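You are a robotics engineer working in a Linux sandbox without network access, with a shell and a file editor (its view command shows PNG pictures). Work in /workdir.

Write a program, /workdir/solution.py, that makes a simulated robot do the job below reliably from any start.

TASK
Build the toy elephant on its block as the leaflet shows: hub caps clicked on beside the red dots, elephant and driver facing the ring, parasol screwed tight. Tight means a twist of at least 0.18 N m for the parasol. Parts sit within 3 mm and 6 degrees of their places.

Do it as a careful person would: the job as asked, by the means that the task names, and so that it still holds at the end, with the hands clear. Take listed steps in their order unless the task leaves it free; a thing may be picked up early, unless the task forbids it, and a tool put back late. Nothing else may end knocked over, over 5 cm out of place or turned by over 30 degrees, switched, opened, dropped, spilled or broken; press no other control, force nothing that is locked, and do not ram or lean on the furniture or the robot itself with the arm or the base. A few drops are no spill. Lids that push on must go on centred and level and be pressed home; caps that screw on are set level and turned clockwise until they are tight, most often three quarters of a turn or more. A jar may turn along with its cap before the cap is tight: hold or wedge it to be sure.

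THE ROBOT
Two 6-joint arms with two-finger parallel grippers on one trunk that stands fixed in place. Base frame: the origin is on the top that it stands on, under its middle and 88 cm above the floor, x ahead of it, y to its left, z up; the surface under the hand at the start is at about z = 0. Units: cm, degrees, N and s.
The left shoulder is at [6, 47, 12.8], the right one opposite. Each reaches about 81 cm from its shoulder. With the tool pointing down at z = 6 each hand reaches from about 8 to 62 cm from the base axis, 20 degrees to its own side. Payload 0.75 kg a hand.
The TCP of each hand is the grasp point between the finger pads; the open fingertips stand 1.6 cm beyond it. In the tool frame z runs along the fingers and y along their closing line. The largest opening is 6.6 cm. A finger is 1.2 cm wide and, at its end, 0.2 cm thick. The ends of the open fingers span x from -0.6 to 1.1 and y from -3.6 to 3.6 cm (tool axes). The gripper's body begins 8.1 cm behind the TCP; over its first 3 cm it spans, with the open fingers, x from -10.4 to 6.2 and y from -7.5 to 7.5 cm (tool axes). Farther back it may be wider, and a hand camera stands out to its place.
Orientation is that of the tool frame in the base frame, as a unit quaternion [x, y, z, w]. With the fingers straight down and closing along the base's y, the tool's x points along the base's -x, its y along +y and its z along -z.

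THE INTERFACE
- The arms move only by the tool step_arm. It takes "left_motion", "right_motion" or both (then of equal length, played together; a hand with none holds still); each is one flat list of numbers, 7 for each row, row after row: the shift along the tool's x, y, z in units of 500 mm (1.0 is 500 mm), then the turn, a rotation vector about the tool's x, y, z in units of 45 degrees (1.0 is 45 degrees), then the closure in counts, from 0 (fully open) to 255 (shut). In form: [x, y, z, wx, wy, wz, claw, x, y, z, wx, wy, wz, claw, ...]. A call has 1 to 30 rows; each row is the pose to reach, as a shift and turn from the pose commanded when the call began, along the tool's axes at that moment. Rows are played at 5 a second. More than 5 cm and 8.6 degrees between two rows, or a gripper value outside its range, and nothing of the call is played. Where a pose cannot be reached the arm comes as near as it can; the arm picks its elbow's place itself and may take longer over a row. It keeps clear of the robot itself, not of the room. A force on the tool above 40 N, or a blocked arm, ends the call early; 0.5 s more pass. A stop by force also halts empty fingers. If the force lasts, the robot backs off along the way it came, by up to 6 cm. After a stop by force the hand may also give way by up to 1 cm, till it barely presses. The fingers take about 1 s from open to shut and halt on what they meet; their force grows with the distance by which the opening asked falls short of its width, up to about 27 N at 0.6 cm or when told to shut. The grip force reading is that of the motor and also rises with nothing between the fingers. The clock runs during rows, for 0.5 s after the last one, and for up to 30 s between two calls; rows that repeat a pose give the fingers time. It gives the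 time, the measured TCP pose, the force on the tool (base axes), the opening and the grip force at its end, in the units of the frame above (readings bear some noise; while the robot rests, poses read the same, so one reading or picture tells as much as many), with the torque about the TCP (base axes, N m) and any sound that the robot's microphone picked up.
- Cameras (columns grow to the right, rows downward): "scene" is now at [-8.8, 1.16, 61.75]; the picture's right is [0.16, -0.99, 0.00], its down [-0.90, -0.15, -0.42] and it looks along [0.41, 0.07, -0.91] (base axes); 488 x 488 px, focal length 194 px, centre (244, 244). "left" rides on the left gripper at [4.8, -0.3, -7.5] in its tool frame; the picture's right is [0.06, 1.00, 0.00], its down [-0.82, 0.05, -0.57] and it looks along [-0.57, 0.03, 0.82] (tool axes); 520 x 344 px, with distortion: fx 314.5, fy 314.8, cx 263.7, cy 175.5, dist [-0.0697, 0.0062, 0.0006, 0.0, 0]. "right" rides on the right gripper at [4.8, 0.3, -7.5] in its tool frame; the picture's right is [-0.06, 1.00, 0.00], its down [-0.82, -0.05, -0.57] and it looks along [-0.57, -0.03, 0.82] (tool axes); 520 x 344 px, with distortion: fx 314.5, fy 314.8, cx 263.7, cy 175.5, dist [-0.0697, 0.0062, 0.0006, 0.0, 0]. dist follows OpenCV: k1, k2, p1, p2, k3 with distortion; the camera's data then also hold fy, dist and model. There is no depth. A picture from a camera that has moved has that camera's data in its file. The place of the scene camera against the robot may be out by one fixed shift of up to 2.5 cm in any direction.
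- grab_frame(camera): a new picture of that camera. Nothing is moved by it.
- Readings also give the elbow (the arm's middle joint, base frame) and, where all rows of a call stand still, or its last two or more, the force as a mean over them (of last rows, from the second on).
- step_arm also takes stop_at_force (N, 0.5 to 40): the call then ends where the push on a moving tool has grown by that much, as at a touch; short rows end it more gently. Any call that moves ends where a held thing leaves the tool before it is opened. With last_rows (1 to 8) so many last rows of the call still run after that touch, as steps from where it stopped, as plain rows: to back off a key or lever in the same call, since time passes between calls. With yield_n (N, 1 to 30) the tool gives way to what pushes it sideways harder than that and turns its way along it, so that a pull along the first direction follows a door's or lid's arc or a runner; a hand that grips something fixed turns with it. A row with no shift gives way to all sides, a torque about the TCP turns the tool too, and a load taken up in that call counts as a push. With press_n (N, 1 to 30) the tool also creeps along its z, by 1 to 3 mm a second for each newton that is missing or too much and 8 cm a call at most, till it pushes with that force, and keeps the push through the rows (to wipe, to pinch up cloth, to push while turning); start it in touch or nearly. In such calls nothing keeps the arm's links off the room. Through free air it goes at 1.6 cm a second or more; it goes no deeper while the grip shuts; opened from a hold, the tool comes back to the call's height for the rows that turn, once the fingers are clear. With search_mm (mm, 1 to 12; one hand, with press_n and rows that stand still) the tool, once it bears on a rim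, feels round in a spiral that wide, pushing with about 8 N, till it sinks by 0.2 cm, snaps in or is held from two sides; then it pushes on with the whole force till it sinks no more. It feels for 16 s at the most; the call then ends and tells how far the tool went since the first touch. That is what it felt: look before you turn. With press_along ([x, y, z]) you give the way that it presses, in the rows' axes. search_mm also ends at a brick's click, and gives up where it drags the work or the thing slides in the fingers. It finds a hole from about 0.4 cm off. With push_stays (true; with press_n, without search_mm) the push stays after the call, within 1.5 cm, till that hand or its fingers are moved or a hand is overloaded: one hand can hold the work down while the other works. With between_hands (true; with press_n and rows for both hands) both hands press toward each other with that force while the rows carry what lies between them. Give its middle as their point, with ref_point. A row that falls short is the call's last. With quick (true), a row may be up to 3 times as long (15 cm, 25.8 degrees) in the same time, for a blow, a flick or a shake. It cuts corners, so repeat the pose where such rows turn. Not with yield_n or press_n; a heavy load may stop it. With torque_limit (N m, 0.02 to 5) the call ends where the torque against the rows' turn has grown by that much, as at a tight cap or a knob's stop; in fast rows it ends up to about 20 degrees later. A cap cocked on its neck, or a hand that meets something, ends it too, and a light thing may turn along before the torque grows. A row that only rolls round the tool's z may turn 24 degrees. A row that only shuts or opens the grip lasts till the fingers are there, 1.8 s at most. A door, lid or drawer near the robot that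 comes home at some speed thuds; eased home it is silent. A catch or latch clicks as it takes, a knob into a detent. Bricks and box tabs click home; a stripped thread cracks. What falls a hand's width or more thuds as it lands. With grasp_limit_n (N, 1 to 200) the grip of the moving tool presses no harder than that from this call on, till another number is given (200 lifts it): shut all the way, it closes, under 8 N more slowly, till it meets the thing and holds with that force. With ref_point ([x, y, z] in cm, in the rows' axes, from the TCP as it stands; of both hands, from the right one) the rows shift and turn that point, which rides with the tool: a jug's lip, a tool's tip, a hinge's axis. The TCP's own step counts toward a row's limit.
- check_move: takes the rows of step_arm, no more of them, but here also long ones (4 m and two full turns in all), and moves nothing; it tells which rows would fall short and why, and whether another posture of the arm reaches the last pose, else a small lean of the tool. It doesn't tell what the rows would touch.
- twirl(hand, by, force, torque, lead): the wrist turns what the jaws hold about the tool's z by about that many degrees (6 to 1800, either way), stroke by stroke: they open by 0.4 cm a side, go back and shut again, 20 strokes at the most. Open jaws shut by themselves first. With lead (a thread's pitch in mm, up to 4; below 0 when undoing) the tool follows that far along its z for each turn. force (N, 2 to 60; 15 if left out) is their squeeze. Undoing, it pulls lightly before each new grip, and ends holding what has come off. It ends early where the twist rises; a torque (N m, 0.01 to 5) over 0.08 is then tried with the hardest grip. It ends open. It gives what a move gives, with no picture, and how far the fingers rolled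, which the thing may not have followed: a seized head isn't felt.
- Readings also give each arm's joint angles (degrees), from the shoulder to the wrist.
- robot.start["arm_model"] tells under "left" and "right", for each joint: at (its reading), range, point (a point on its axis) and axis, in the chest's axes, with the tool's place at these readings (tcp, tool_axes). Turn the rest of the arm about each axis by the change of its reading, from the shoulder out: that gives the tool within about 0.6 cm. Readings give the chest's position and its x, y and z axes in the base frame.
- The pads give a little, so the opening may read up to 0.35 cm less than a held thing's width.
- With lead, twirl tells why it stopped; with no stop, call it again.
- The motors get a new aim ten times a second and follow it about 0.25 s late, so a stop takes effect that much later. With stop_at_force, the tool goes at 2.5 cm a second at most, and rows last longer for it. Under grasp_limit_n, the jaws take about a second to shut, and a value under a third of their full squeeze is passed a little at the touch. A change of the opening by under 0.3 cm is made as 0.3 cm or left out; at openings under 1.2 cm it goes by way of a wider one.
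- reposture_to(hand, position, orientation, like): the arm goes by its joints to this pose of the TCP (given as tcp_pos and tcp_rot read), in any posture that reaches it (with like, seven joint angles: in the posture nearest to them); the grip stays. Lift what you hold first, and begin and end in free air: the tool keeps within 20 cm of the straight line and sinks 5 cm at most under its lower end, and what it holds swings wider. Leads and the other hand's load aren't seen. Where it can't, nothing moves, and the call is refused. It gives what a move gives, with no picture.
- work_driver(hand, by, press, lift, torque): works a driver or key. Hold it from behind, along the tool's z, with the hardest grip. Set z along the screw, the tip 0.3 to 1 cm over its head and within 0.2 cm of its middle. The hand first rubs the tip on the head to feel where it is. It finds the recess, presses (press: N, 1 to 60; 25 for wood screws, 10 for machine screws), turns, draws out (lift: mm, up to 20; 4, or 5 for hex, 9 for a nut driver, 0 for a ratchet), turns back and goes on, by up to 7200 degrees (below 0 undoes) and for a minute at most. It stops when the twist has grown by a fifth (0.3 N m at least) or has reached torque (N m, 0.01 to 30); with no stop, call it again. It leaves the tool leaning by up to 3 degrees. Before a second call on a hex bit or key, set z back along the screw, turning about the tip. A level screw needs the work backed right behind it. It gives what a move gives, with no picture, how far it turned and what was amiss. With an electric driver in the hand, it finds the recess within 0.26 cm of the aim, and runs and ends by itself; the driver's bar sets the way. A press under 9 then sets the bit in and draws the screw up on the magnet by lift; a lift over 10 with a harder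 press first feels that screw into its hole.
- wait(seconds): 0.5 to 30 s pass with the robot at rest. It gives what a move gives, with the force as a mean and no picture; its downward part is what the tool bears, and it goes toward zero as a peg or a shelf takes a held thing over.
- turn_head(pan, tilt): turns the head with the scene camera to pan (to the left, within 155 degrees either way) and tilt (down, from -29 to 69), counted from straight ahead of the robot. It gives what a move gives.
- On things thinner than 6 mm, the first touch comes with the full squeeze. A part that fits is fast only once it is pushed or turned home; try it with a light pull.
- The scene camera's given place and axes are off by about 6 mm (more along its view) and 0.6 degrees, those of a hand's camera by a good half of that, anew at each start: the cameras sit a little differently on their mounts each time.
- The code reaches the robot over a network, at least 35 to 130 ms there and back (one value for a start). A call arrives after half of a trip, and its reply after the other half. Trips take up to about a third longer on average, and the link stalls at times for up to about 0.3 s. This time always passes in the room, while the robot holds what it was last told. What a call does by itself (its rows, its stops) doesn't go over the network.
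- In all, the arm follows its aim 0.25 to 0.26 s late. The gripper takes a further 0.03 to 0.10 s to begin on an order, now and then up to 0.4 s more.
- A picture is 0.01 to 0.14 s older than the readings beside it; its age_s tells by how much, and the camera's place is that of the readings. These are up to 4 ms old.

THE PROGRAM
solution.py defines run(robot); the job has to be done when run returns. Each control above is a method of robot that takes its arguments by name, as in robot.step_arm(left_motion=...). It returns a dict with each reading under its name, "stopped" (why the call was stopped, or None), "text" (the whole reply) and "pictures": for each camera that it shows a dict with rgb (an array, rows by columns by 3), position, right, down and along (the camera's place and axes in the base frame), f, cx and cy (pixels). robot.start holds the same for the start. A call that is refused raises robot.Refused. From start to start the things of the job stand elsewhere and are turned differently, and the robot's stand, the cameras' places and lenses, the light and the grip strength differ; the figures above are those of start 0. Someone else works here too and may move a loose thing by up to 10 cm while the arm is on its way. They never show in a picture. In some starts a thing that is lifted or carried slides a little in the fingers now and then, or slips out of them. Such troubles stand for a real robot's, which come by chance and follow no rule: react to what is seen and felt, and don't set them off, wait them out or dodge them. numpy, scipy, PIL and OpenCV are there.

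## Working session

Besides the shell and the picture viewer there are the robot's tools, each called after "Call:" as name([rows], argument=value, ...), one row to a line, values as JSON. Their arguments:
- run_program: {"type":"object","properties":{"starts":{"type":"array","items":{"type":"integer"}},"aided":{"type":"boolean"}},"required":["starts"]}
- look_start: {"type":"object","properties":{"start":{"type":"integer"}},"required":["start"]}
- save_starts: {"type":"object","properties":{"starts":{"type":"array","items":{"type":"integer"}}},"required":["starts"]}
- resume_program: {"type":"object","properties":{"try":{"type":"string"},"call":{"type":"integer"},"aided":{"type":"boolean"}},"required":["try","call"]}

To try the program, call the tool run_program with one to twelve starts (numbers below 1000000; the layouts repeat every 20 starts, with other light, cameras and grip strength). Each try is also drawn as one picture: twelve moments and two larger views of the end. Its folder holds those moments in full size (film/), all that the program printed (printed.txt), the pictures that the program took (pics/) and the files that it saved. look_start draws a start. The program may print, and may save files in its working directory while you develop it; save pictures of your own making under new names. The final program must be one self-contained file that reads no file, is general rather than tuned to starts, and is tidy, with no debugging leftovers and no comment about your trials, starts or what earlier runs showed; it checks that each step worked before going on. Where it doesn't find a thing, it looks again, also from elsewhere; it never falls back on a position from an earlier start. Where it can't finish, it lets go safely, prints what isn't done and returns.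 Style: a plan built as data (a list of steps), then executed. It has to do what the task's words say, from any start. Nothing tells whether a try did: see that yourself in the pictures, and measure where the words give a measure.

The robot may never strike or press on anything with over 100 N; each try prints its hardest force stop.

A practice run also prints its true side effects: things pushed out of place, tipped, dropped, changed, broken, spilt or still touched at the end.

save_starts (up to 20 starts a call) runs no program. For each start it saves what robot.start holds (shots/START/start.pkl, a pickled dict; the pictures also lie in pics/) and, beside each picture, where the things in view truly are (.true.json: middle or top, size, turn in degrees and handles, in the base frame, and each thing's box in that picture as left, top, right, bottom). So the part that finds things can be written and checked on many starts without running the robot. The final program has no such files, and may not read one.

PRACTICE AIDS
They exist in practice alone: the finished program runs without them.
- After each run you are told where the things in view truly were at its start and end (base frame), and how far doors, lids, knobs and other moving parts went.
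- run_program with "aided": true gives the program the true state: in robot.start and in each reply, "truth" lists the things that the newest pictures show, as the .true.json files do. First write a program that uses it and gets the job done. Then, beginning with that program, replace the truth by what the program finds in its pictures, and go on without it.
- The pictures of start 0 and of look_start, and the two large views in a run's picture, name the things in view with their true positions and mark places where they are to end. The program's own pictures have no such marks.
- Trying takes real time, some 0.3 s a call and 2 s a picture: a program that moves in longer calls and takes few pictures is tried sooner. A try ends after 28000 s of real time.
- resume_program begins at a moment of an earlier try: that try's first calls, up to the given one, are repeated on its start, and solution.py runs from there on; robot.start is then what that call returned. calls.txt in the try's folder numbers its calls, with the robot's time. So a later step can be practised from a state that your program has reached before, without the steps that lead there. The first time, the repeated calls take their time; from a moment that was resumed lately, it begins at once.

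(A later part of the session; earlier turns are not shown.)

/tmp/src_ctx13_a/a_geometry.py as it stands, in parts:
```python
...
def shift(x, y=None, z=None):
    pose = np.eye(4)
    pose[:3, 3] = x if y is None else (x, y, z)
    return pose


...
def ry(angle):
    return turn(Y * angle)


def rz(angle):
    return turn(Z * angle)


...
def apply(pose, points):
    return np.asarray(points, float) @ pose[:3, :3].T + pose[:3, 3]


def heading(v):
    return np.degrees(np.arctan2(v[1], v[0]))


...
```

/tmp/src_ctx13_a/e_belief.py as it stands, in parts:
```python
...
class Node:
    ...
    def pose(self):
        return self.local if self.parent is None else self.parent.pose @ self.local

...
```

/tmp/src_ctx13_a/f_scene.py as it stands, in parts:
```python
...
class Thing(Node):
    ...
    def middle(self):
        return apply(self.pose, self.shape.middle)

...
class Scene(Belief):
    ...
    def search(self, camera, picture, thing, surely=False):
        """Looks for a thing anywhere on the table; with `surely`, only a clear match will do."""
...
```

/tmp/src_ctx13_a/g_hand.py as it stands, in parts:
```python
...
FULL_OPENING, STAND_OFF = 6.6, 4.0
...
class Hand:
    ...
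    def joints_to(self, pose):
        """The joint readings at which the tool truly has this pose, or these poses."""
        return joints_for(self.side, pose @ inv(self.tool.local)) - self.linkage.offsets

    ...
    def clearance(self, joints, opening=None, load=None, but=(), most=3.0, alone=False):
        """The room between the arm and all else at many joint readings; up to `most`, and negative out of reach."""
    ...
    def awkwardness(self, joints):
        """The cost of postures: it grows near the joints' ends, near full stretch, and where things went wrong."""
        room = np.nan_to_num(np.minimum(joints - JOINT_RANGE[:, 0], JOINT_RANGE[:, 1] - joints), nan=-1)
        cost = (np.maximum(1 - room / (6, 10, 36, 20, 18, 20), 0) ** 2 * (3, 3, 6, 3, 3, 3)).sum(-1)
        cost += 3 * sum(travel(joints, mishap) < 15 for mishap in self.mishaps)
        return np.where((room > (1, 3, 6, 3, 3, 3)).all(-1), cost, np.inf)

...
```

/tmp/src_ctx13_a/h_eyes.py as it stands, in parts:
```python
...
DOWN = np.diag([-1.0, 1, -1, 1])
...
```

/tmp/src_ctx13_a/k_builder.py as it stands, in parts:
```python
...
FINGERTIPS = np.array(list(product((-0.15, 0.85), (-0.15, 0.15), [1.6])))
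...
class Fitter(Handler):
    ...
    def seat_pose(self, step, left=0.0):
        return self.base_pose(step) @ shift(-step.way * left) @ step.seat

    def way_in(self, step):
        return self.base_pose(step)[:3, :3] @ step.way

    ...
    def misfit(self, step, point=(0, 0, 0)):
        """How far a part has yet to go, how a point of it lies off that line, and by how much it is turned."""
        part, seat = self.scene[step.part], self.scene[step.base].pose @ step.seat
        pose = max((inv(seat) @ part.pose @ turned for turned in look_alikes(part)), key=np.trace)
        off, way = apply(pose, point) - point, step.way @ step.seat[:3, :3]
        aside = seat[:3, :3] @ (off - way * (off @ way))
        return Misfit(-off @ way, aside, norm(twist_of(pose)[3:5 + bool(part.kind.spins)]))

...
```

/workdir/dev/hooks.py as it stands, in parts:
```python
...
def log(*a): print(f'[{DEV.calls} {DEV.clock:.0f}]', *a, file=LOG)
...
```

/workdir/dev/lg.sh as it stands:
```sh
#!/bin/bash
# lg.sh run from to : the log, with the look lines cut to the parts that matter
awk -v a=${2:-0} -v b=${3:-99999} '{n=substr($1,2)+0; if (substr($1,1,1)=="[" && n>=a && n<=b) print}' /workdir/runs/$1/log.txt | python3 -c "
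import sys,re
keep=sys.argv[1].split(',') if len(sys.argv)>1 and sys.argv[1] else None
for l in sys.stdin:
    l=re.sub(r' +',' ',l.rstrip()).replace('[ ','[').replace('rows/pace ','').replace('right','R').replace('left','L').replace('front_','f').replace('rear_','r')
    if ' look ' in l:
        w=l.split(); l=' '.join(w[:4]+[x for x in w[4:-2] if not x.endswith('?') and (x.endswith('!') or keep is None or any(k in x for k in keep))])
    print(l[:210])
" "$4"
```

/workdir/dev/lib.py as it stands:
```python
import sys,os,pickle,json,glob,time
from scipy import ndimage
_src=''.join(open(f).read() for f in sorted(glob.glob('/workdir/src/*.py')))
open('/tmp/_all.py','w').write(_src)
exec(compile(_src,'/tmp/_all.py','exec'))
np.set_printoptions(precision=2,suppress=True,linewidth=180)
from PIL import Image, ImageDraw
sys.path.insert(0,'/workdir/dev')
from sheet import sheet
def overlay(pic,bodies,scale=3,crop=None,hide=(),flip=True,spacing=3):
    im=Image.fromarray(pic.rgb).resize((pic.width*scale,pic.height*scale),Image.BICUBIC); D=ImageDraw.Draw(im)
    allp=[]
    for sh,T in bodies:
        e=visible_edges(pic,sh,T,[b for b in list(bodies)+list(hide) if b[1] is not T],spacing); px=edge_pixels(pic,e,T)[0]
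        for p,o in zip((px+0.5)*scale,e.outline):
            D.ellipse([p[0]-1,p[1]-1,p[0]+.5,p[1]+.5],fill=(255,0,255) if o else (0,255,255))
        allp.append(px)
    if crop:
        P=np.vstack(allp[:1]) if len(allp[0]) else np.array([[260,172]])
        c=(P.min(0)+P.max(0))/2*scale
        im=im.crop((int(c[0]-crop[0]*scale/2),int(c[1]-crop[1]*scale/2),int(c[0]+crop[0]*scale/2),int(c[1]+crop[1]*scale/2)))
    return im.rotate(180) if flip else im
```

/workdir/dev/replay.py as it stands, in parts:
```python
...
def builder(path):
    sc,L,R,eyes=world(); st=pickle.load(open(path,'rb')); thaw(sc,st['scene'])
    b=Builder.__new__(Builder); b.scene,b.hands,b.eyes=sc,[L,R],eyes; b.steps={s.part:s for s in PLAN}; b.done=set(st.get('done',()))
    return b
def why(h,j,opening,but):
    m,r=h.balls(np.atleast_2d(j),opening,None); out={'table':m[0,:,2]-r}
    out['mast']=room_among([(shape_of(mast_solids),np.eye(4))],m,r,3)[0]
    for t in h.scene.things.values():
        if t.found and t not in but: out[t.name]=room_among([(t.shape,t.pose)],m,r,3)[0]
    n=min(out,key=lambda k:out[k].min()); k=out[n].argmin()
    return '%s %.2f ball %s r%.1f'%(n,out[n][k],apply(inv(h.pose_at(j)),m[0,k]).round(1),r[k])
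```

View /workdir/runs/054_start117/film.png

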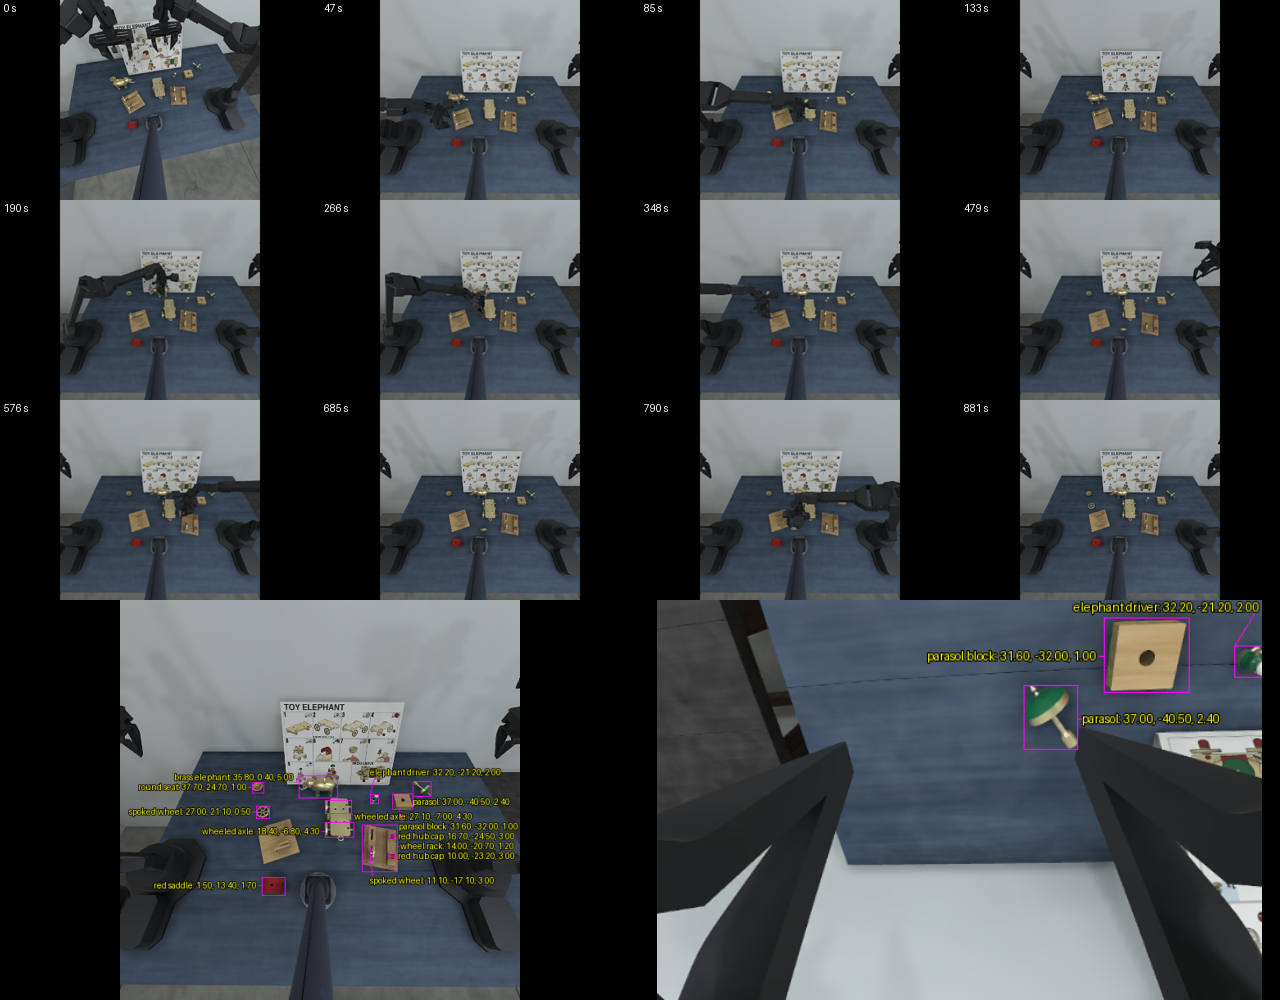

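```bash
cd /workdir; bash dev/lg.sh 054_start117 26 59 axle,cart; echo; bash dev/lg.sh 054_start129 30 47 axle,cart; cat dev/replay.py
```

```text
[26 64] move L 0.75 err [0.11 -0.28 0.23] at [18.44 5.86 6.95] F [1.1 -2.9 0.1] op 4.69
[27 64] look L faxle:0.68/502 cart:0.70/214
[27 64] tip L 9.02 aside [-0. 0.01 1.7 ] rot [-0.35 0.04 -0.18]
[28 67] move L 0.3 err [-0.03 0.25 -0.37] at [18.29 6.32 4.92] F [0. 0. -2.9] op 4.69
[29 69] move L 0.3 err [-0.02 0.04 -0.13] at [18.3 6.12 5.17] F [1.3 -5.2 0. ] op 4.69
[30 69] look L cart:0.69/253 faxle:0.69/504
[30 69] tip L 9.26 aside [-0.07 0. -0.16] rot [0.38 0.14 -0.16]
[31 71] move L 0.15 err [-0.02 0.02 -0.1 ] at [18.3 5.6 5.2] F [0.8 -2.9 -0.4] op 4.69
[32 73] move L 0.15 err [-0.07 0. -0.03] at [18.25 5.6 5.26] F [0.2 -5.2 -0.5] op 4.69
[33 73] look L cart:0.69/261 faxle:0.69/505
[33 73] tip L 8.71 aside [-0.07 0. -0.05] rot [0.12 0.39 0.05]
[34 76] move L 0.12 err [0. 0.15 -0.06] at [18.32 4.83 5.22] F [-0.9 6.3 2.4] op 4.69
[35 76] look L cart:0.71/271 faxle:0.69/498
[35 76] tip L 7.96 aside [0.01 -0. -0.11] rot [0.51 0.25 0.27]
[36 79] move L 0.12 err [0.03 0.14 -0.17] at [18.3 0.59 5.11] F [-3.5 12.4 -0.8] op 4.69
[37 79] look L cart:0.71/245 faxle:0.67/463
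[37 79] tip L 3.72 aside [0.06 -0. -0.16] rot [-0.09 0.25 0.63]
[38 83] REPLY step_arm stopped in row 15 (L hand): the force on the tool passed its limit at 40 N (the readings are from after the stop); the commanded pose is now the measured one {'stopped in row 15 (L hand)'
[40 85] move L 0.12 err [-0.01 1.06 -0.04] at [18.21 -2.19 5.26] F [-0.1 2.5 -3.3] op 4.69
[41 85] look L cart:0.62/259 faxle:0.63/455
[41 85] tip L 1.12 aside [0.14 -0. -0.24] rot [1.33 1.42 1.12]
[43 88] grip L 6.60 -> 6.5 0.0
[44 91] move L 0.25 err [-0.04 0.09 -0.16] at [17.86 -0.84 8.94] F [2.7 -8.2 0.5] op 6.57
[45 91] look L cart:0.70/269 faxle:0.68/338
[45 91] tip L 1.15 aside [0.1 0. 0.04] rot [-0.81 1.58 0.82]
[45 91] INSPECT front axle True [1.15 0.08 1.15]
[45 91] TROUBLE the front axle does not sit in its place
[45 91] STATE 1
[46 98] move L 1.0 err [0.11 -0.14 -0.09] at [27.81 47.1 30.69] F [2.7 -0.6 1.3] op 6.57
[47 98] headfit rest 0.77/137
[47 98] headfit rack 0.73/179
[47 98] headfit elephant 0.72/121
[47 98] headfit saddle 0.35/74
[47 98] headfit holder 0.83/46
[47 98] headfit parasol 0.77/37
[47 98] headfit seat 0.75/33
[47 98] headfit driver 0.81/32
[49 106] move L 1.0 err [0.08 0.02 0.06] at [11.49 15.64 11.26] F [-0.2 0.3 -2.3] op 6.57
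[50 106] look L
[50 106] tip L 1.15 aside [0.1 0. 0.04] rot [-0.8 1.58 0.82]
[50 106] CONFIRM saddle True
[50 106] INSPECT front axle True [1.15 0.08 1.14]
[50 106] STEP front axle
[50 106] PICK front axle L cost 3.8 lean -130 z [-0.14 -0.66 -0.74]
[51 113] move L 1.0 err [0.1 0.01 -0.05] at [19.21 0.8 7.87] F [1.2 -4.6 -1.3] op 6.57
[52 113] look L cart:0.65/236 block:0.34/237! faxle:0.67/361
[52 113] tip L 0.94 aside [0.06 0. 0.11] rot [-1.44 1.39 0.8 ]
[53 116] move L 0.3 err [0.04 0.05 0.04] at [19. -0.54 6.58] F [1.9 -3. -0.5] op 6.57
[54 116] look L cart:0.68/220 faxle:0.66/414
[54 116] tip L 1.10 aside [0.08 0. 0.13] rot [-1.35 1.63 0.84]
[55 118] grip L 5.96 -> 5.97 0.0
[56 120] move L 0.2 err [0.21 0.44 0.39] at [18.93 -1.51 5.34] F [-4.5 18.1 10.1] op 5.84
[57 122] REPLY step_arm stopped in row 6 (L hand): the force on the tool passed its limit at 40 N (the readings are from after the stop); the commanded pose is now the measured one {'stopped in row 6 (L hand)':
[59 123] move L 0.2 err [0.24 0.43 0.4 ] at [18.96 -1.5 5.35] F [-1.8 1.2 -1.6] op 5.97
[59 123] TROUBLE the L hand met something
[59 123] STATE 2

[30 75] move L 0.3 err [0.11 0.12 -0.22] at [18.29 6.5 5.05] F [-1.7 1.5 -3.7] op 4.67
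[31 77] move L 0.3 err [0.02 0.08 -0.08] at [18.21 6.46 5.19] F [-3.6 5. -4. ] op 4.67
[32 77] look L faxle:0.69/479 cart:0.72/268
[32 77] tip L 9.14 aside [-0.05 -0. -0.14] rot [0.43 0.04 -0.23]
[33 79] move L 0.15 err [0. -0.07 0.05] at [18.19 5.8 5.31] F [1.7 -2. -1.5] op 4.67
[34 81] move L 0.15 err [0. 0. 0.07] at [18.2 5.89 5.33] F [-0.9 0.3 -2.8] op 4.67
[35 81] look L faxle:0.70/479 cart:0.70/271
[35 81] tip L 8.57 aside [-0.02 0. 0. ] rot [0.2 -0.15 -0.19]
[36 84] move L 0.12 err [0.01 0.02 0.05] at [18.19 5. 5.3 ] F [-3.6 7.5 2.7] op 4.67
[37 84] look L cart:0.70/272 faxle:0.69/473
[37 84] tip L 7.69 aside [-0.01 -0. -0.03] rot [0.25 0.18 0.07]
[38 88] move L 0.12 err [0.01 0.18 0.01] at [18.22 0.96 5.28] F [-6.2 13.6 -0.5] op 4.67
[39 88] look L cart:0.69/354 faxle:0.69/443
[39 88] tip L 3.64 aside [-0.03 -0. -0.05] rot [0.08 0.04 -0.39]
[40 91] REPLY step_arm stopped in row 14 (L hand): the force on the tool passed its limit at 40 N (the readings are from after the stop); the commanded pose is now the measured one {'stopped in row 14 (L hand)'
[42 93] move L 0.12 err [-0.01 0.98 0.08] at [18.15 -1.99 5.38] F [-3.8 4.9 -4.5] op 4.67
[43 93] look L cart:0.67/274 faxle:0.63/422
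[43 93] tip L 0.80 aside [-0.02 -0. -0.23] rot [1.83 0.94 0.06]
[45 97] grip L 5.87 -> 5.88 0.1
[46 100] move L 0.25 err [-0.01 0.09 0.19] at [19.42 -0.69 9.15] F [-1.4 2.9 -1.8] op 5.88
[47 100] look L cart:0.71/235 faxle:0.67/308
[47 100] tip L 0.83 aside [0.1 0. 0.03] rot [-0.33 1.09 0.64]
[47 100] INSPECT front axle True [0.83 0.02 0.72]
[47 100] TROUBLE the front axle does not sit in its place
[47 100] STATE 1
"""offline copies of saved states"""
import sys; sys.path.insert(0,'/workdir/dev')
from lib import *
_h=open('/workdir/dev/hooks.py').read()
exec(_h[_h.index('def freeze'):_h.index('def wrap_method')])
class Fake:
    def __init__(s): s.start=pickle.load(open('/workdir/shots/0/start.pkl','rb'))
def world():
    r=Fake(); sc=Scene(); L,R=(Hand(r,sc,s) for s in SIDES); eyes=Eyes(r,sc)
    return sc,L,R,eyes
def load(path,which='before'):
    d=pickle.load(open(path,'rb')); sc,L,R,eyes=world()
    st=d[which]; thaw(sc,pickle.loads(st) if isinstance(st,bytes) else st)
    cam=eyes.head if d['side']=='scene' else sc.hands[d['side']].camera
    p=Picture(d['frame']); p.table_tint=cam.table_tint if cam.table_tint is not None else p.measure_table()
    if d['side']!='scene' and which=='before': sc.hands[d['side']].take_pose(p.read_pose@inv(cam.mount))
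    return sc,L,R,eyes,cam,p,d
def builder(path):
    sc,L,R,eyes=world(); st=pickle.load(open(path,'rb')); thaw(sc,st['scene'])
    b=Builder.__new__(Builder); b.scene,b.hands,b.eyes=sc,[L,R],eyes; b.steps={s.part:s for s in PLAN}; b.done=set(st.get('done',()))
    return b
def why(h,j,opening,but):
    m,r=h.balls(np.atleast_2d(j),opening,None); out={'table':m[0,:,2]-r}
    out['mast']=room_among([(shape_of(mast_solids),np.eye(4))],m,r,3)[0]
    for t in h.scene.things.values():
        if t.found and t not in but: out[t.name]=room_among([(t.shape,t.pose)],m,r,3)[0]
    n=min(out,key=lambda k:out[k].min()); k=out[n].argmin()
    return '%s %.2f ball %s r%.1f'%(n,out[n][k],apply(inv(h.pose_at(j)),m[0,k]).round(1),r[k])
```

```bash
cd /workdir; python3 dev/show.py 054_start117 37,41,45,54 - 2; python3 - <<'E'
import glob,re
for f in sorted(glob.glob('/workdir/runs/0[3-5]*/log.txt')):
    step=None; out=[]
    for l in open(f):
        m=re.search(r'STEP (.*)',l)
        if m: step=m[1]
        if 'REPLY' in l and 'force on the tool passed' in l: out.append((step,l.split()[0][1:]))
    if out: print(f[14:-8],int(f.split('start')[1].split('/')[0])%20,out[:6])
E
```

```text
031_start45 5 [('front cap', '238')]
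031_start49 9 [('rear cap', '269'), ('rear cap', '343'), ('rear cap', '383'), ('rear cap', '423')]
031_start57 17 [('rear wheel', '159'), ('rear wheel', '199')]
037_start39 19 [('rear cap', '318')]
048_start107 7 [('front cap', '236'), ('rear cap', '405')]
053_start108 8 [('front cap', '288'), ('front cap', '293'), ('front cap', '298')]
053_start109 9 [('front axle', '36'), ('front wheel', '162'), ('front wheel', '165'), ('front wheel', '168'), ('front wheel', '171'), ('front wheel', '174')]
053_start114 14 [('rear cap', '298'), ('rear cap', '302'), ('rear cap', '306'), ('rear cap', '310'), ('rear cap', '314'), ('rear cap', '318')]
054_start117 17 [('front axle', '38'), ('front axle', '57')]
054_start119 19 [('rear cap', '293')]
054_start129 9 [('front axle', '40')]
```

View /tmp/a.png

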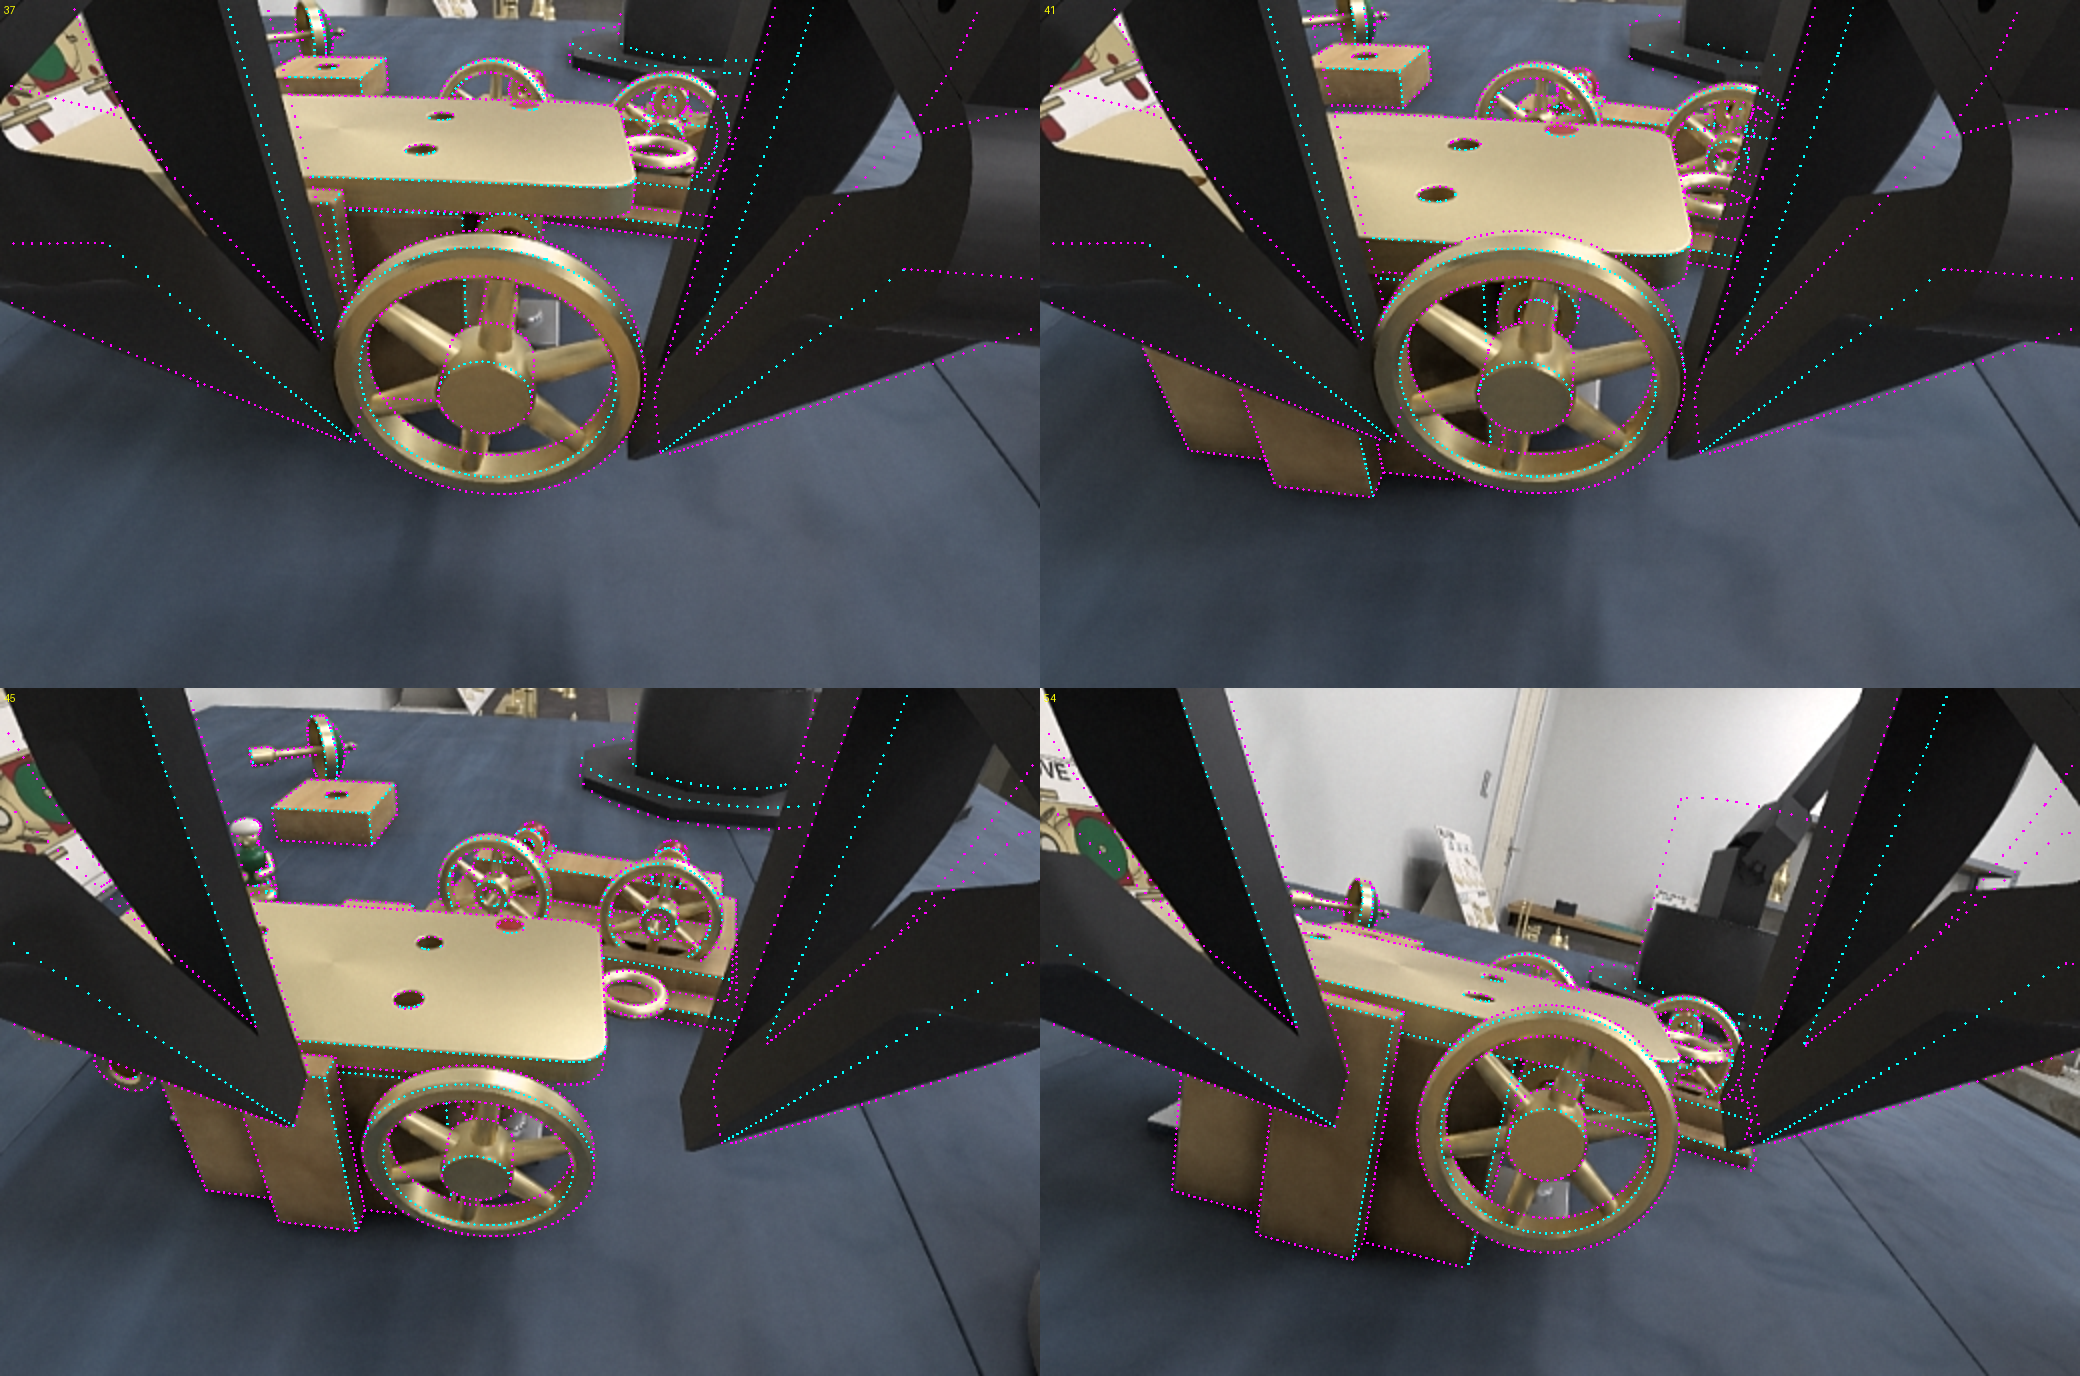

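```bash
cd /workdir; python3 - <<'E'
import glob,re
import numpy as np
for f in sorted(glob.glob('/workdir/runs/05[34]*/log.txt'))+sorted(glob.glob('/workdir/runs/048*/log.txt')):
    step=None; out=[]; F=None; lean=None
    for l in open(f):
        m=re.search(r'STEP (.*)',l)
        if m: step=m[1]
        if step and 'axle' in step:
            m=re.search(r'PICK .* axle.*lean (\S+)',l)
            if m: lean=m[1]
            m=re.search(r'pace 0.12 err \[(.*?)\].*F \[(.*?)\]',l)
            if m: F=m[2].split()[1]; e=m[1].split()[1]
            m=re.search(r'DONE .* axle \[ *(\S+)',l)
            if m: out.append((lean,F,e,m[1]))
    print(f[14:-8],int(f.split('start')[1].split('/')[0])%20,out)
E
cat > /tmp/b1.py <<'E'
exec(open('/workdir/dev/replay.py').read())
b=builder('/workdir/runs/054_start117/states/5.pkl'); sc=b.scene; L,R=b.hands
for t in sc.things.values(): print(t.name,t.found,t.middle.round(1),round(heading(t.pose[:3,0])),t.slid)
self=b; hand=L; step=b.steps['front axle']
axle, way = self.scene[step.part], self.way_in(step)
grid = np.array(list(product(range(-40, 41, 20), range(30, 71, 10), range(-90, 91, 45))))
turns = [rz(heading(way) + aside) @ ry(-lean) @ DOWN @ rz(spin) for aside, lean, spin in grid]
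def tool(turned, left):
    reach = FINGERTIPS @ (way @ turned[:3, :3])
    touch = FINGERTIPS[reach > reach.max() - 0.05].mean(0)
    return shift(apply(self.seat_pose(step, left), (0, 0, -0.5))) @ turned @ shift(-touch)
joints = hand.joints_to(np.array([[tool(turned, left) for turned in turns] for left in (0, 0.6, 4)]))
rooms = np.array([hand.clearance(joints[0], 0, but=list(self.scene.things.values()), most=4) - 2,
               2.5 * hand.clearance(joints[0], 0, but=[axle], alone=True),
               2.5 * hand.clearance(joints[1], 0, alone=True),
               hand.clearance(joints[2], FULL_OPENING, most=1.5)])
aw=hand.awkwardness(joints).max(0)
print(self.misfit(step))
for k in np.argsort(-rooms.min(0)+np.where(aw<np.inf,0,9))[:12]:
    print(grid[k],rooms[:,k].round(2),aw[k].round(1),why(hand,joints[1,k],0,[]),'|',why(hand,joints[2,k],6.6,[]))
E
python3 /tmp/b1.py
```

```text
053_start108 8 [('-100', '18.6', '0.31', '0.13'), ('-90', '19.3', '0.35', '0.22')]
053_start109 9 [('-120', '23.3', '0.33', '0.24'), ('-110', '18.9', '0.12', '0.04')]
053_start110 10 [('-100', '16.9', '0.2', '0.'), ('-120', '17.5', '0.23', '0.05')]
053_start111 11 [('-100', '22.6', '0.44', '0.33'), ('-90', '22.2', '0.13', '0.07')]
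053_start112 12 [('-110', '24.', '0.33', '0.22'), ('-110', '26.3', '0.38', '0.19')]
053_start113 13 [('-100', '26.6', '0.51', '0.32'), ('-100', '23.3', '0.27', '0.14')]
053_start114 14 [('-110', '15.8', '0.18', '0.'), ('-130', '23.1', '0.46', '0.28')]
053_start115 15 [('-110', '14.9', '0.18', '0.15'), ('-140', '18.7', '0.2', '0.06')]
054_start116 16 [('-100', '18.1', '0.18', '0.02'), ('-120', '20.9', '0.53', '0.36')]
054_start117 17 [('-130', '31.4', '0.65', '0.69'), ('-100', '34.7', '0.65', '0.67')]
054_start118 18 [('-100', '11.9', '0.03', '0.03'), ('-100', '11.5', '0.07', '0.07')]
054_start119 19 [('-100', '22.', '0.28', '0.2'), ('-100', '20.3', '0.15', '0.03')]
054_start120 0 [('-100', '19.9', '0.43', '0.19'), ('-100', '16.6', '0.19', '0.01')]
054_start121 1 [('-100', '16.7', '0.35', '0.28'), ('-90', '14.7', '0.06', '0.02')]
054_start122 2 [('-110', '12.5', '0.08', '0.04'), ('-120', '18.6', '0.37', '0.33')]
054_start129 9 [('-120', '24.9', '0.42', '0.21'), ('-110', '21.1', '0.24', '0.08')]
048_start100 0 [('-100', '24.3', '0.44', '0.28'), ('-110', '16.9', '0.17', '0.')]
048_start101 1 [('-100', '21.4', '0.37', '0.31'), ('-90', '18.7', '0.19', '0.09')]
048_start102 2 [('-110', '14.6', '0.22', '0.15'), ('-130', '9.1', '0.18', '0.06')]
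048_start103 3 [('-100', '14.9', '0.18', '0.01'), ('-110', '7.3', '0.31', '0.1')]
048_start104 4 [('-100', '19.9', '0.26', '0.15'), ('-130', '20.2', '0.27', '0.15')]
048_start105 5 [('-110', '17.6', '0.46', '0.32'), ('-110', '20.6', '0.58', '0.39')]
048_start106 6 [('-110', '20.7', '0.34', '0.2'), ('-100', '21.', '0.33', '0.2')]
048_start107 7 [('-100', '16.8', '0.25', '0.09'), ('-110', '16.4', '0.21', '0.02')]
leaflet True [49.8 -8.3 13.2] -1 [0. 0. 0.]
block True [22.7 -7.4  2.7] 0 [0. 0. 0.]
rest True [16.2 13.8  1.5] -70 [-2.05  2.05  0.  ]
rack True [ 14.  -21.1   1.3] 79 [-2.03 -0.84  0.  ]
elephant True [35.9  0.1  5. ] -90 [0. 0. 0.]
saddle True [ 1.4 13.   1.7] -5 [0. 0. 0.]
holder True [ 31.5 -32.5   1. ] -1 [0. 0. 0.]
parasol True [ 36.8 -41.1   2.4] -162 [0. 0. 0.]
seat True [38.1 24.5  1. ] -1 [0. 0. 0.]
driver True [ 32.3 -21.7   2. ] -71 [0. 0. 0.]
cart True [22.  -7.5  4.6] -1 [0. 0. 0.]
front axle True [18.4 -7.2  4.3] -173 [0. 0. 0.]
front wheel True [ 18.3 -14.2   5.8] -10 [0. 0. 0.]
front cap True [ 16.6 -24.9   3.1] -154 [0. 0. 0.]
rear axle True [27.2 -7.4  4.3] -9 [0. 0. 0.]
rear wheel True [ 11.1 -17.5   3. ] 36 [0. 0. 0.]
rear cap True [  9.9 -23.6   3.1] 94 [0. 0. 0.]
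Misfit(left=np.float64(0.7603454676027206), aside=array([ 0.03, -0.  , -0.1 ]), turned=np.float64(1.2866258462612816))
[  0  60 -45] [1.12 2.49 0.11 0.2 ] 0.4 front axle 0.05 ball [-0.2 -0.   1.4] r0.0 | rest 0.20 ball [ 0.   5.6 -8.8] r2.9
[-20  40  45] [1.84 2.31 0.1  0.97] 0.0 front axle 0.04 ball [0.3 0.2 1.4] r0.0 | front axle 0.97 ball [-0.1  3.4  1.6] r0.0
[ 0 50 90] [0.91 1.93 0.09 0.72] 0.8 front axle 0.04 ball [0.9 0.3 1.2] r0.0 | rest 0.72 ball [ 0.  -5.6 -8.8] r2.9
[ 0 40 90] [0.24 1.93 0.09 0.9 ] 1.2 front axle 0.04 ball [0.9 0.3 1.2] r0.0 | front axle 0.90 ball [0.8 3.5 1.6] r0.0
[-40  50  90] [1.81 2.49 0.09 1.5 ] 0.0 front axle 0.04 ball [1.  0.4 1. ] r0.0 | table 1.51 ball [ 0.8 -3.5  1.6] r0.0
[-20  60 -45] [1.21 2.46 0.08 1.14] 0.0 front axle 0.03 ball [-0.3 -0.   1.2] r0.0 | rest 1.14 ball [ 5.2  0.  -8.4] r1.9
[  0  50 -90] [1.81 1.94 0.08 0.6 ] 0.7 front axle 0.03 ball [-0.2  0.1  1.6] r0.0 | rest 0.60 ball [ 0.   5.6 -8.8] r2.9
[-40  40  90] [1.89 2.4  0.08 1.5 ] 1.5 front axle 0.03 ball [0.9 0.  1.4] r0.0 | front axle 1.56 ball [0.9 3.5 1.6] r0.0
[-20  50 -45] [1.73 2.34 0.08 1.5 ] 0.0 front axle 0.03 ball [-0.2  0.2  1.4] r0.0 | table 1.78 ball [0.9 3.5 1.6] r0.0
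[ 0 50  0] [1.67 2.39 0.07 1.5 ] 0.7 front axle 0.03 ball [-0.3 -0.3  1.2] r0.0 | rest 1.73 ball [ 5.2  0.  -8.4] r1.9
[-40  50 -90] [1.81 2.19 0.07 1.4 ] 0.0 front axle 0.03 ball [-0.4 -0.4  1. ] r0.0 | elephant 1.40 ball [ -8.4   0.  -12. ] r3.8
[-40  40  45] [2.   1.81 0.06 0.56] 0.0 front axle 0.03 ball [0.3 0.4 1. ] r0.0 | front axle 0.56 ball [0.9 3.5 1.4] r0.0
```

```bash
cd /workdir; grep -n "STEP\|TROUBLE\|PICK\|PUT\|SLIDE\|STATE\|INSPECT\|DONE\|REPLY\|HUNT\|CONFIRM" runs/054_start118/log.txt | cut -c1-150 | sed -n '8,62p'; bash dev/lg.sh 054_start118 196 256 fwheel,faxle,cart
```

```text
33:[22 60] CONFIRM rest True
36:[24 67] CONFIRM seat True
37:[24 67] STEP front axle
38:[24 67] PICK front axle left cost 5.2 lean -100 z [-0.24 -0.04 -0.97]
74:[53 118] DONE front axle [0.03 0.07 2.09]
75:[53 118] STATE 1
89:[59 134] CONFIRM parasol True
94:[64 150] CONFIRM rest True
95:[64 150] STEP rear axle
96:[64 150] PICK elephant left cost 1.1 lean 20 z [-0.08 -0.34 -0.94]
107:[75 173] PUT elephant [13.17  8.03  0.5 ] [0. 0. 1.]
115:[83 190] PICK rear axle left cost 1.0 lean -110 z [-0.46 -0.08 -0.88]
128:[97 219] REPLY step_arm stopped in row 11 (left hand): the held thing left the tool; the commanded pose is now the measured one {'stopped in row 1
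130:[99 221] TROUBLE the left hand was stopped on its way
131:[99 221] STATE 2
143:[104 235] CONFIRM parasol True
148:[110 253] CONFIRM rest True
153:[113 255] CONFIRM rear axle True
154:[113 255] STEP rear axle
155:[113 255] PICK rear axle right cost 6.7 lean -70 z [-0.01  0.93 -0.38]
167:[126 302] PUT rear axle [ 36.51 -12.97   2.4 ] [ 0.97  0.   -0.25]
176:[136 328] PICK rear axle left cost 1.2 lean -100 z [ 0.45 -0.28 -0.85]
213:[167 392] DONE rear axle [0.07 0.02 2.17]
214:[167 392] STATE 3
229:[174 409] CONFIRM parasol True
236:[177 413] CONFIRM driver True
241:[181 434] CONFIRM rest True
245:[183 437] CONFIRM saddle True
246:[183 437] STEP front wheel
247:[183 437] PICK front wheel right cost 1.2 lean 60 z [-0.04  0.51 -0.86]
317:[235 530] INSPECT front wheel True [1.91 0.05 7.97]
318:[235 530] TROUBLE the front wheel does not sit in its place
319:[235 530] STATE 4
333:[242 553] CONFIRM parasol True
338:[247 569] CONFIRM rest True
343:[251 583] CONFIRM rear wheel True
347:[253 586] INSPECT front wheel True [ 3.35  0.59 26.58]
348:[253 586] STEP front wheel
349:[253 586] PICK front wheel right cost 0.9 lean 60 z [-0.09 -0.08 -0.99]
353:[256 600] TROUBLE the front wheel is not where it was
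354:[256 600] STATE 5
367:[261 614] CONFIRM parasol True
372:[266 630] CONFIRM rest True
377:[270 644] CONFIRM front cap True
381:[272 648] INSPECT front wheel True [ 3.29  0.51 19.37]
382:[272 648] STEP front wheel
383:[272 648] PICK front wheel right cost 0.9 lean 60 z [-0.18  0.73 -0.66]
387:[274 656] TROUBLE the front wheel is not where it was
388:[274 656] STATE 6
401:[279 672] CONFIRM parasol True
406:[283 687] CONFIRM elephant True
411:[286 699] CONFIRM rear cap True
415:[288 703] INSPECT front wheel True [ 3.23  0.54 19.23]
416:[288 703] STEP front wheel
417:[288 703] PICK front wheel right cost 2.0 lean 70 z [-0.48  0.54 -0.69]
[196 468] move R 0.75 err [-0.08 -0.09 -0.12] at [23.67 -4.35 6.93] F [-0.8 -2.6 -3.5] op 4.69
[197 468] look R cart:0.21/264! faxle:0.37/73! block:0.15/139! raxle:0.16/30! fwheel:0.61/487
[197 468] tip L 3.22 aside [-0.12 0.05 1.13] rot [-0.87 -0.12 0.28]
[198 474] move L 1.0 err [0.22 0.1 0.11] at [23.98 12.34 5.51] F [-2.1 1.1 0.7] op 6.56
[199 474] look L cart:0.69/167 faxle:0.64/319 fwheel:0.39/139
[199 474] tip L 3.18 aside [-0.15 0.05 1.28] rot [-0.8 -0.2 0.28]
[200 477] move L 0.3 err [0.16 0.18 -0.1 ] at [23.92 9.69 5.33] F [-1.8 4.4 -2.7] op 6.56
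[201 479] move L 0.3 err [0. -0.07 0.09] at [23.77 9.43 5.51] F [-2.2 0.7 0.4] op 6.56
[202 479] look L cart:0.69/189 faxle:0.62/383 fwheel:0.37/163!
[202 479] tip L 3.16 aside [-0.14 0.05 1.35] rot [-0.93 -0.17 0.24]
[203 482] grip L 0.00 -> 0.0 21.0
[204 484] move L 0.3 err [0.15 -0.04 0.07] at [23.91 9.07 5.49] F [-1. 1.2 -1.6] op 0.00
[205 486] move L 0.12 err [0.12 0.21 -0.18] at [23.89 8.31 5.25] F [-3.6 14.3 2.2] op 0.00
[206 488] move L 0.12 err [0.04 0.01 0.03] at [23.81 8.31 5.46] F [8. -5.6 -5.8] op 0.00
[207 488] look R cart:0.50/267 faxle:0.34/66! block:0.32/147! raxle:0.11/26! fwheel:0.63/489
[207 488] tip L 3.03 aside [-0.23 0. 1.66] rot [-3. -0.08 0.1 ]
[208 491] move R 0.3 err [-0.13 0.06 -0.03] at [23.68 -4.07 5.2 ] F [-1.6 -0.8 -2.5] op 4.69
[209 491] look R cart:0.42/250 faxle:0.34/74! block:0.24/124! elephant:0.27/43! raxle:0.09/29! fwheel:0.65/488
[209 491] tip L 2.67 aside [-0.13 -0. -0.08] rot [-0.22 0.02 0.16]
[210 493] move R 0.15 err [-0.03 0. -0.01] at [23.85 -3.67 5.2 ] F [0.1 2.5 0.2] op 4.69
[211 493] look R cart:0.44/278 faxle:0.33/75! block:0.26/135! raxle:0.06/31! fwheel:0.66/488
[211 493] tip L 2.22 aside [-0.04 -0. -0.03] rot [-0.01 0.08 -0.03]
[212 496] move R 0.12 err [0.06 -0.44 -0.24] at [23.95 -3.22 4.95] F [-5.1 -20.6 2.4] op 4.69
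[213 496] look R cart:0.44/282 faxle:0.37/77! block:0.25/137! raxle:0.06/31! elephant:0.24/30! fwheel:0.67/489
[213 496] tip L 1.74 aside [0.04 0. -0.32] rot [-0.85 0.42 -0.35]
[214 498] move R 0.12 err [0.09 -0.37 -0.49] at [23.99 -3.19 5.03] F [3.4 -1. -5.9] op 4.69
[215 498] look R cart:0.43/299 faxle:0.35/78! block:0.29/140! raxle:0.11/32! elephant:0.23/31! fwheel:0.66/494
[215 498] tip L 1.67 aside [0.08 0. -0.24] rot [-0.84 0.06 -0.06]
[216 500] move R 0.12 err [0.05 -0.3 -0.24] at [24.05 -3.14 5.1 ] F [1. -2.1 -4.2] op 4.69
[217 500] look R cart:0.45/305 faxle:0.33/76! block:0.30/145! raxle:0.07/33! elephant:0.25/32! fwheel:0.65/492
[217 500] tip L 1.66 aside [0.09 0. -0.16] rot [-0.73 -0.23 0.22]
[218 502] move R 0.12 err [-0.06 -0.34 -0.29] at [24.09 -3.15 5.2 ] F [-1.3 -3.4 -9.1] op 4.69
[219 502] look R cart:0.45/303 faxle:0.36/76! block:0.31/146! raxle:0.08/33! elephant:0.24/28! fwheel:0.65/491
[219 502] tip L 1.70 aside [0.11 0. -0.04] rot [-0.94 0.07 0.34]
[220 505] move R 0.12 err [0.05 -0.35 -0.38] at [24.14 -3.16 5.3 ] F [-0.4 -7.4 -11. ] op 4.69
[221 505] look R cart:0.44/299 faxle:0.35/80! block:0.28/154! raxle:0.05/35! elephant:0.26/30! fwheel:0.65/489
[221 505] tip L 1.69 aside [0.19 0. 0.04] rot [-0.77 0.17 0.02]
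[222 507] move R 0.12 err [0.35 -0.17 -0.14] at [24.22 -2.98 5.58] F [2.3 -0.7 -8.3] op 4.69
[223 507] look R cart:0.47/298 faxle:0.33/78! block:0.32/176! raxle:0.05/33! elephant:0.03/31! fwheel:0.64/487
[223 507] tip L 1.46 aside [0.28 0.01 0.31] rot [-0.25 -0.1 -0.31]
[224 510] move R 0.12 err [0.32 -0.96 -0.81] at [24.55 -2.34 4.74] F [-6.1 -27.4 0.2] op 4.69
[225 510] look R cart:0.45/304 faxle:0.36/109! block:0.27/154! raxle:0.07/34! fwheel:0.60/444 elephant:0.19/25!
[225 510] tip L 1.07 aside [0.52 0.01 -0.38] rot [17.48 -1.52 6.2 ]
[227 514] grip R 6.60 -> 6.6 0.1
[228 517] move R 0.25 err [-0.06 -0.04 -0.03] at [23.95 -4.32 8.16] F [-1. -0.3 -1.4] op 6.60
[230 521] move L 0.25 err [0.13 0.03 -0.1 ] at [23.75 10.92 5.68] F [-0.5 -0.1 -2.8] op 0.00
[231 523] grip L 6.60 -> 6.56 0.2
[232 523] look L cart:0.70/147 faxle:0.62/345 fwheel:0.21/32!
[232 523] tip L 1.14 aside [0.61 0. -0.42] rot [17.77 -1.8 6.72]
[233 523] look R cart:0.73/350 faxle:0.73/79 fwheel:0.28/264! rwheel:0.28/169!
[233 523] tip L 1.12 aside [0.68 -0. -0.36] rot [17.56 -1.83 7.09]
[234 530] move R 1.0 err [0.05 0.02 0.08] at [31.66 -2.48 10.74] F [-7.4 -11.2 -4.7] op 6.60
[235 530] look R cart:0.56/374 fwheel:0.50/132
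[235 530] tip L 1.91 aside [0. 0. 0.05] rot [6.3 -3.11 4.91]
[235 530] INSPECT front wheel True [1.91 0.05 7.97]
[235 530] TROUBLE the front wheel does not sit in its place
[235 530] STATE 4
[236 536] move L 1.0 err [-0.04 -0.11 -0.02] at [28.16 46.95 30.3 ] F [0. 0.6 -0.5] op 6.56
[238 545] move R 1.0 err [0.03 0.07 -0.15] at [27.94 -47.59 30.19] F [5.5 0.3 4.3] op 6.60
[239 545] headfit rest 0.23/136
[239 545] headfit rack 0.42/135
[239 545] headfit elephant 0.43/118
[239 545] headfit saddle 0.49/53
[239 545] headfit holder 0.32/36
[239 545] headfit parasol 0.15/36
[239 545] headfit seat 0.64/30
[239 545] headfit driver 0.38/21
[241 553] move R 1.0 err [0.06 0.02 0.16] at [31.9 -36.77 12.94] F [6. 1.1 3. ] op 6.60
[242 553] look R rwheel:0.36/94!
[242 553] tip L 1.91 aside [0. 0. 0.05] rot [6.3 -3.11 4.92]
[242 553] CONFIRM parasol True
[244 562] move R 1.0 err [0.04 0.11 -0.06] at [27.94 -47.49 30.27] F [0.2 0.7 -2.6] op 6.60
[246 569] move L 1.0 err [-0.05 -0.04 0.09] at [23.46 29.81 16.36] F [-1.7 1.3 -1.9] op 6.56
[247 569] look L rcap:0.33/29!
[247 569] tip L 1.91 aside [0. 0. 0.06] rot [6.29 -3.11 4.92]
[247 569] CONFIRM rest True
[249 577] move L 1.0 err [-0.01 -0.17 0.14] at [28.15 46.89 30.45] F [3.5 0.2 7.1] op 6.56
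[250 583] move R 1.0 err [0.02 -0.05 0.08] at [19.49 -11.73 12.66] F [-0.1 -1.8 -3. ] op 6.60
[251 583] look R cart:0.76/93 fcap:0.35/73! rcap:0.36/63!
[251 583] tip L 1.91 aside [0.01 0. 0.05] rot [6.3 -3.13 4.96]
[251 583] CONFIRM rear wheel True
[252 586] move R 1.0 err [0.04 -0.18 -0.15] at [29.91 -6.85 10.92] F [-1.7 -2.7 -3.6] op 6.60
[253 586] look R cart:0.75/374 faxle:0.75/44 fwheel:0.54/96 fcap:0.32/38!
[253 586] tip L 3.35 aside [0.24 -0. -0.3 ] rot [26.3 -2.3 3.88]
[253 586] INSPECT front wheel True [3.35 0.59 26.58]
[253 586] STEP front wheel
[253 586] PICK front wheel R cost 0.9 lean 60 z [-0.09 -0.08 -0.99]
[255 600] move R 1.0 err [0.02 0.03 -0.16] at [24.63 -3.63 8.68] F [5.6 9.8 1. ] op 6.60
[256 600] look R fwheel:0.26/369! fcap:0.30/85!
[256 600] tip L 3.35 aside [0.24 -0. -0.3 ] rot [26.3 -2.3 3.89]
[256 600] TROUBLE the front wheel is not where it was
[256 600] STATE 5
```

```bash
cd /workdir; bash dev/lg.sh 054_start118 183 197 ; python3 dev/show.py 054_start118 197,207,211,233 - 2
```

```text
[183 437] look L rest:0.65/220 saddle:0.72/245
[183 437] tip L 0.06 aside [0.1 0. 0.33] rot [-2.05 -0. 0.71]
[183 437] CONFIRM saddle True
[183 437] STEP front wheel
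[183 437] PICK front wheel R cost 1.2 lean 60 z [-0.04 0.51 -0.86]
[185 448] move L 1.0 err [0.01 -0.05 0.03] at [28.19 47.02 30.35] F [5.7 -0.8 3.5] op 6.56
[186 453] move R 1.0 err [-0.06 -0.12 -0.06] at [23.78 -7.61 7.29] F [0.6 0.3 -1.8] op 6.60
[187 453] look R cart:0.52/229 elephant:0.32/163! rack:0.71/272 block:0.31/180! faxle:0.39/77 rest:0.51/118 fwheel:0.65/295 rwheel:0.66/220
[187 453] tip L 3.79 aside [-0.83 -0.08 -1.68] rot [2.78 0.08 5.11]
[188 456] move R 0.3 err [0.09 -0.06 0.06] at [23.38 -6.46 5.9 ] F [-2.6 -5.4 -2.6] op 6.60
[189 456] look R cart:0.52/244 rack:0.70/233 elephant:0.33/186! block:0.31/186! faxle:0.37/84! rest:0.50/127 fwheel:0.63/335 rwheel:0.63/197
[189 456] tip L 3.77 aside [-0.84 -0.08 -1.68] rot [2.59 0.07 5.15]
[190 458] grip R 6.60 -> 6.6 0.1
[191 460] move R 0.2 err [0.07 0.13 0.07] at [23.23 -5.15 4. ] F [4.1 7.2 1. ] op 6.60
[192 460] look R cart:0.53/261 rack:0.63/179 elephant:0.35/202! block:0.25/182! faxle:0.34/90! rest:0.48/116 fwheel:0.64/405 rwheel:0.57/118
[192 460] tip L 3.75 aside [-0.86 -0.08 -1.67] rot [2.73 0.08 5.13]
[193 462] grip R 0.00 -> 4.69 30.2
[194 465] move R 0.25 err [-0.07 0.05 -0.05] at [23.16 -5.09 7.96] F [-2.1 -2.6 -2.4] op 4.69
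[195 465] look R cart:0.47/222 elephant:0.33/118! block:0.30/192! faxle:0.36/63! raxle:0.14/28! fwheel:0.66/488 rest:0.55/117 rack:0.70/157 rwheel:0.65/328
[195 465] tip L 3.86 aside [-0.86 0.1 2.43] rot [2.65 0.37 5.25]
[196 468] move R 0.75 err [-0.08 -0.09 -0.12] at [23.67 -4.35 6.93] F [-0.8 -2.6 -3.5] op 4.69
[197 468] look R cart:0.21/264! faxle:0.37/73! block:0.15/139! raxle:0.16/30! rest:0.61/134 fwheel:0.61/487 rack:0.73/208 rwheel:0.64/222
[197 468] tip L 3.22 aside [-0.12 0.05 1.13] rot [-0.87 -0.12 0.28]
```

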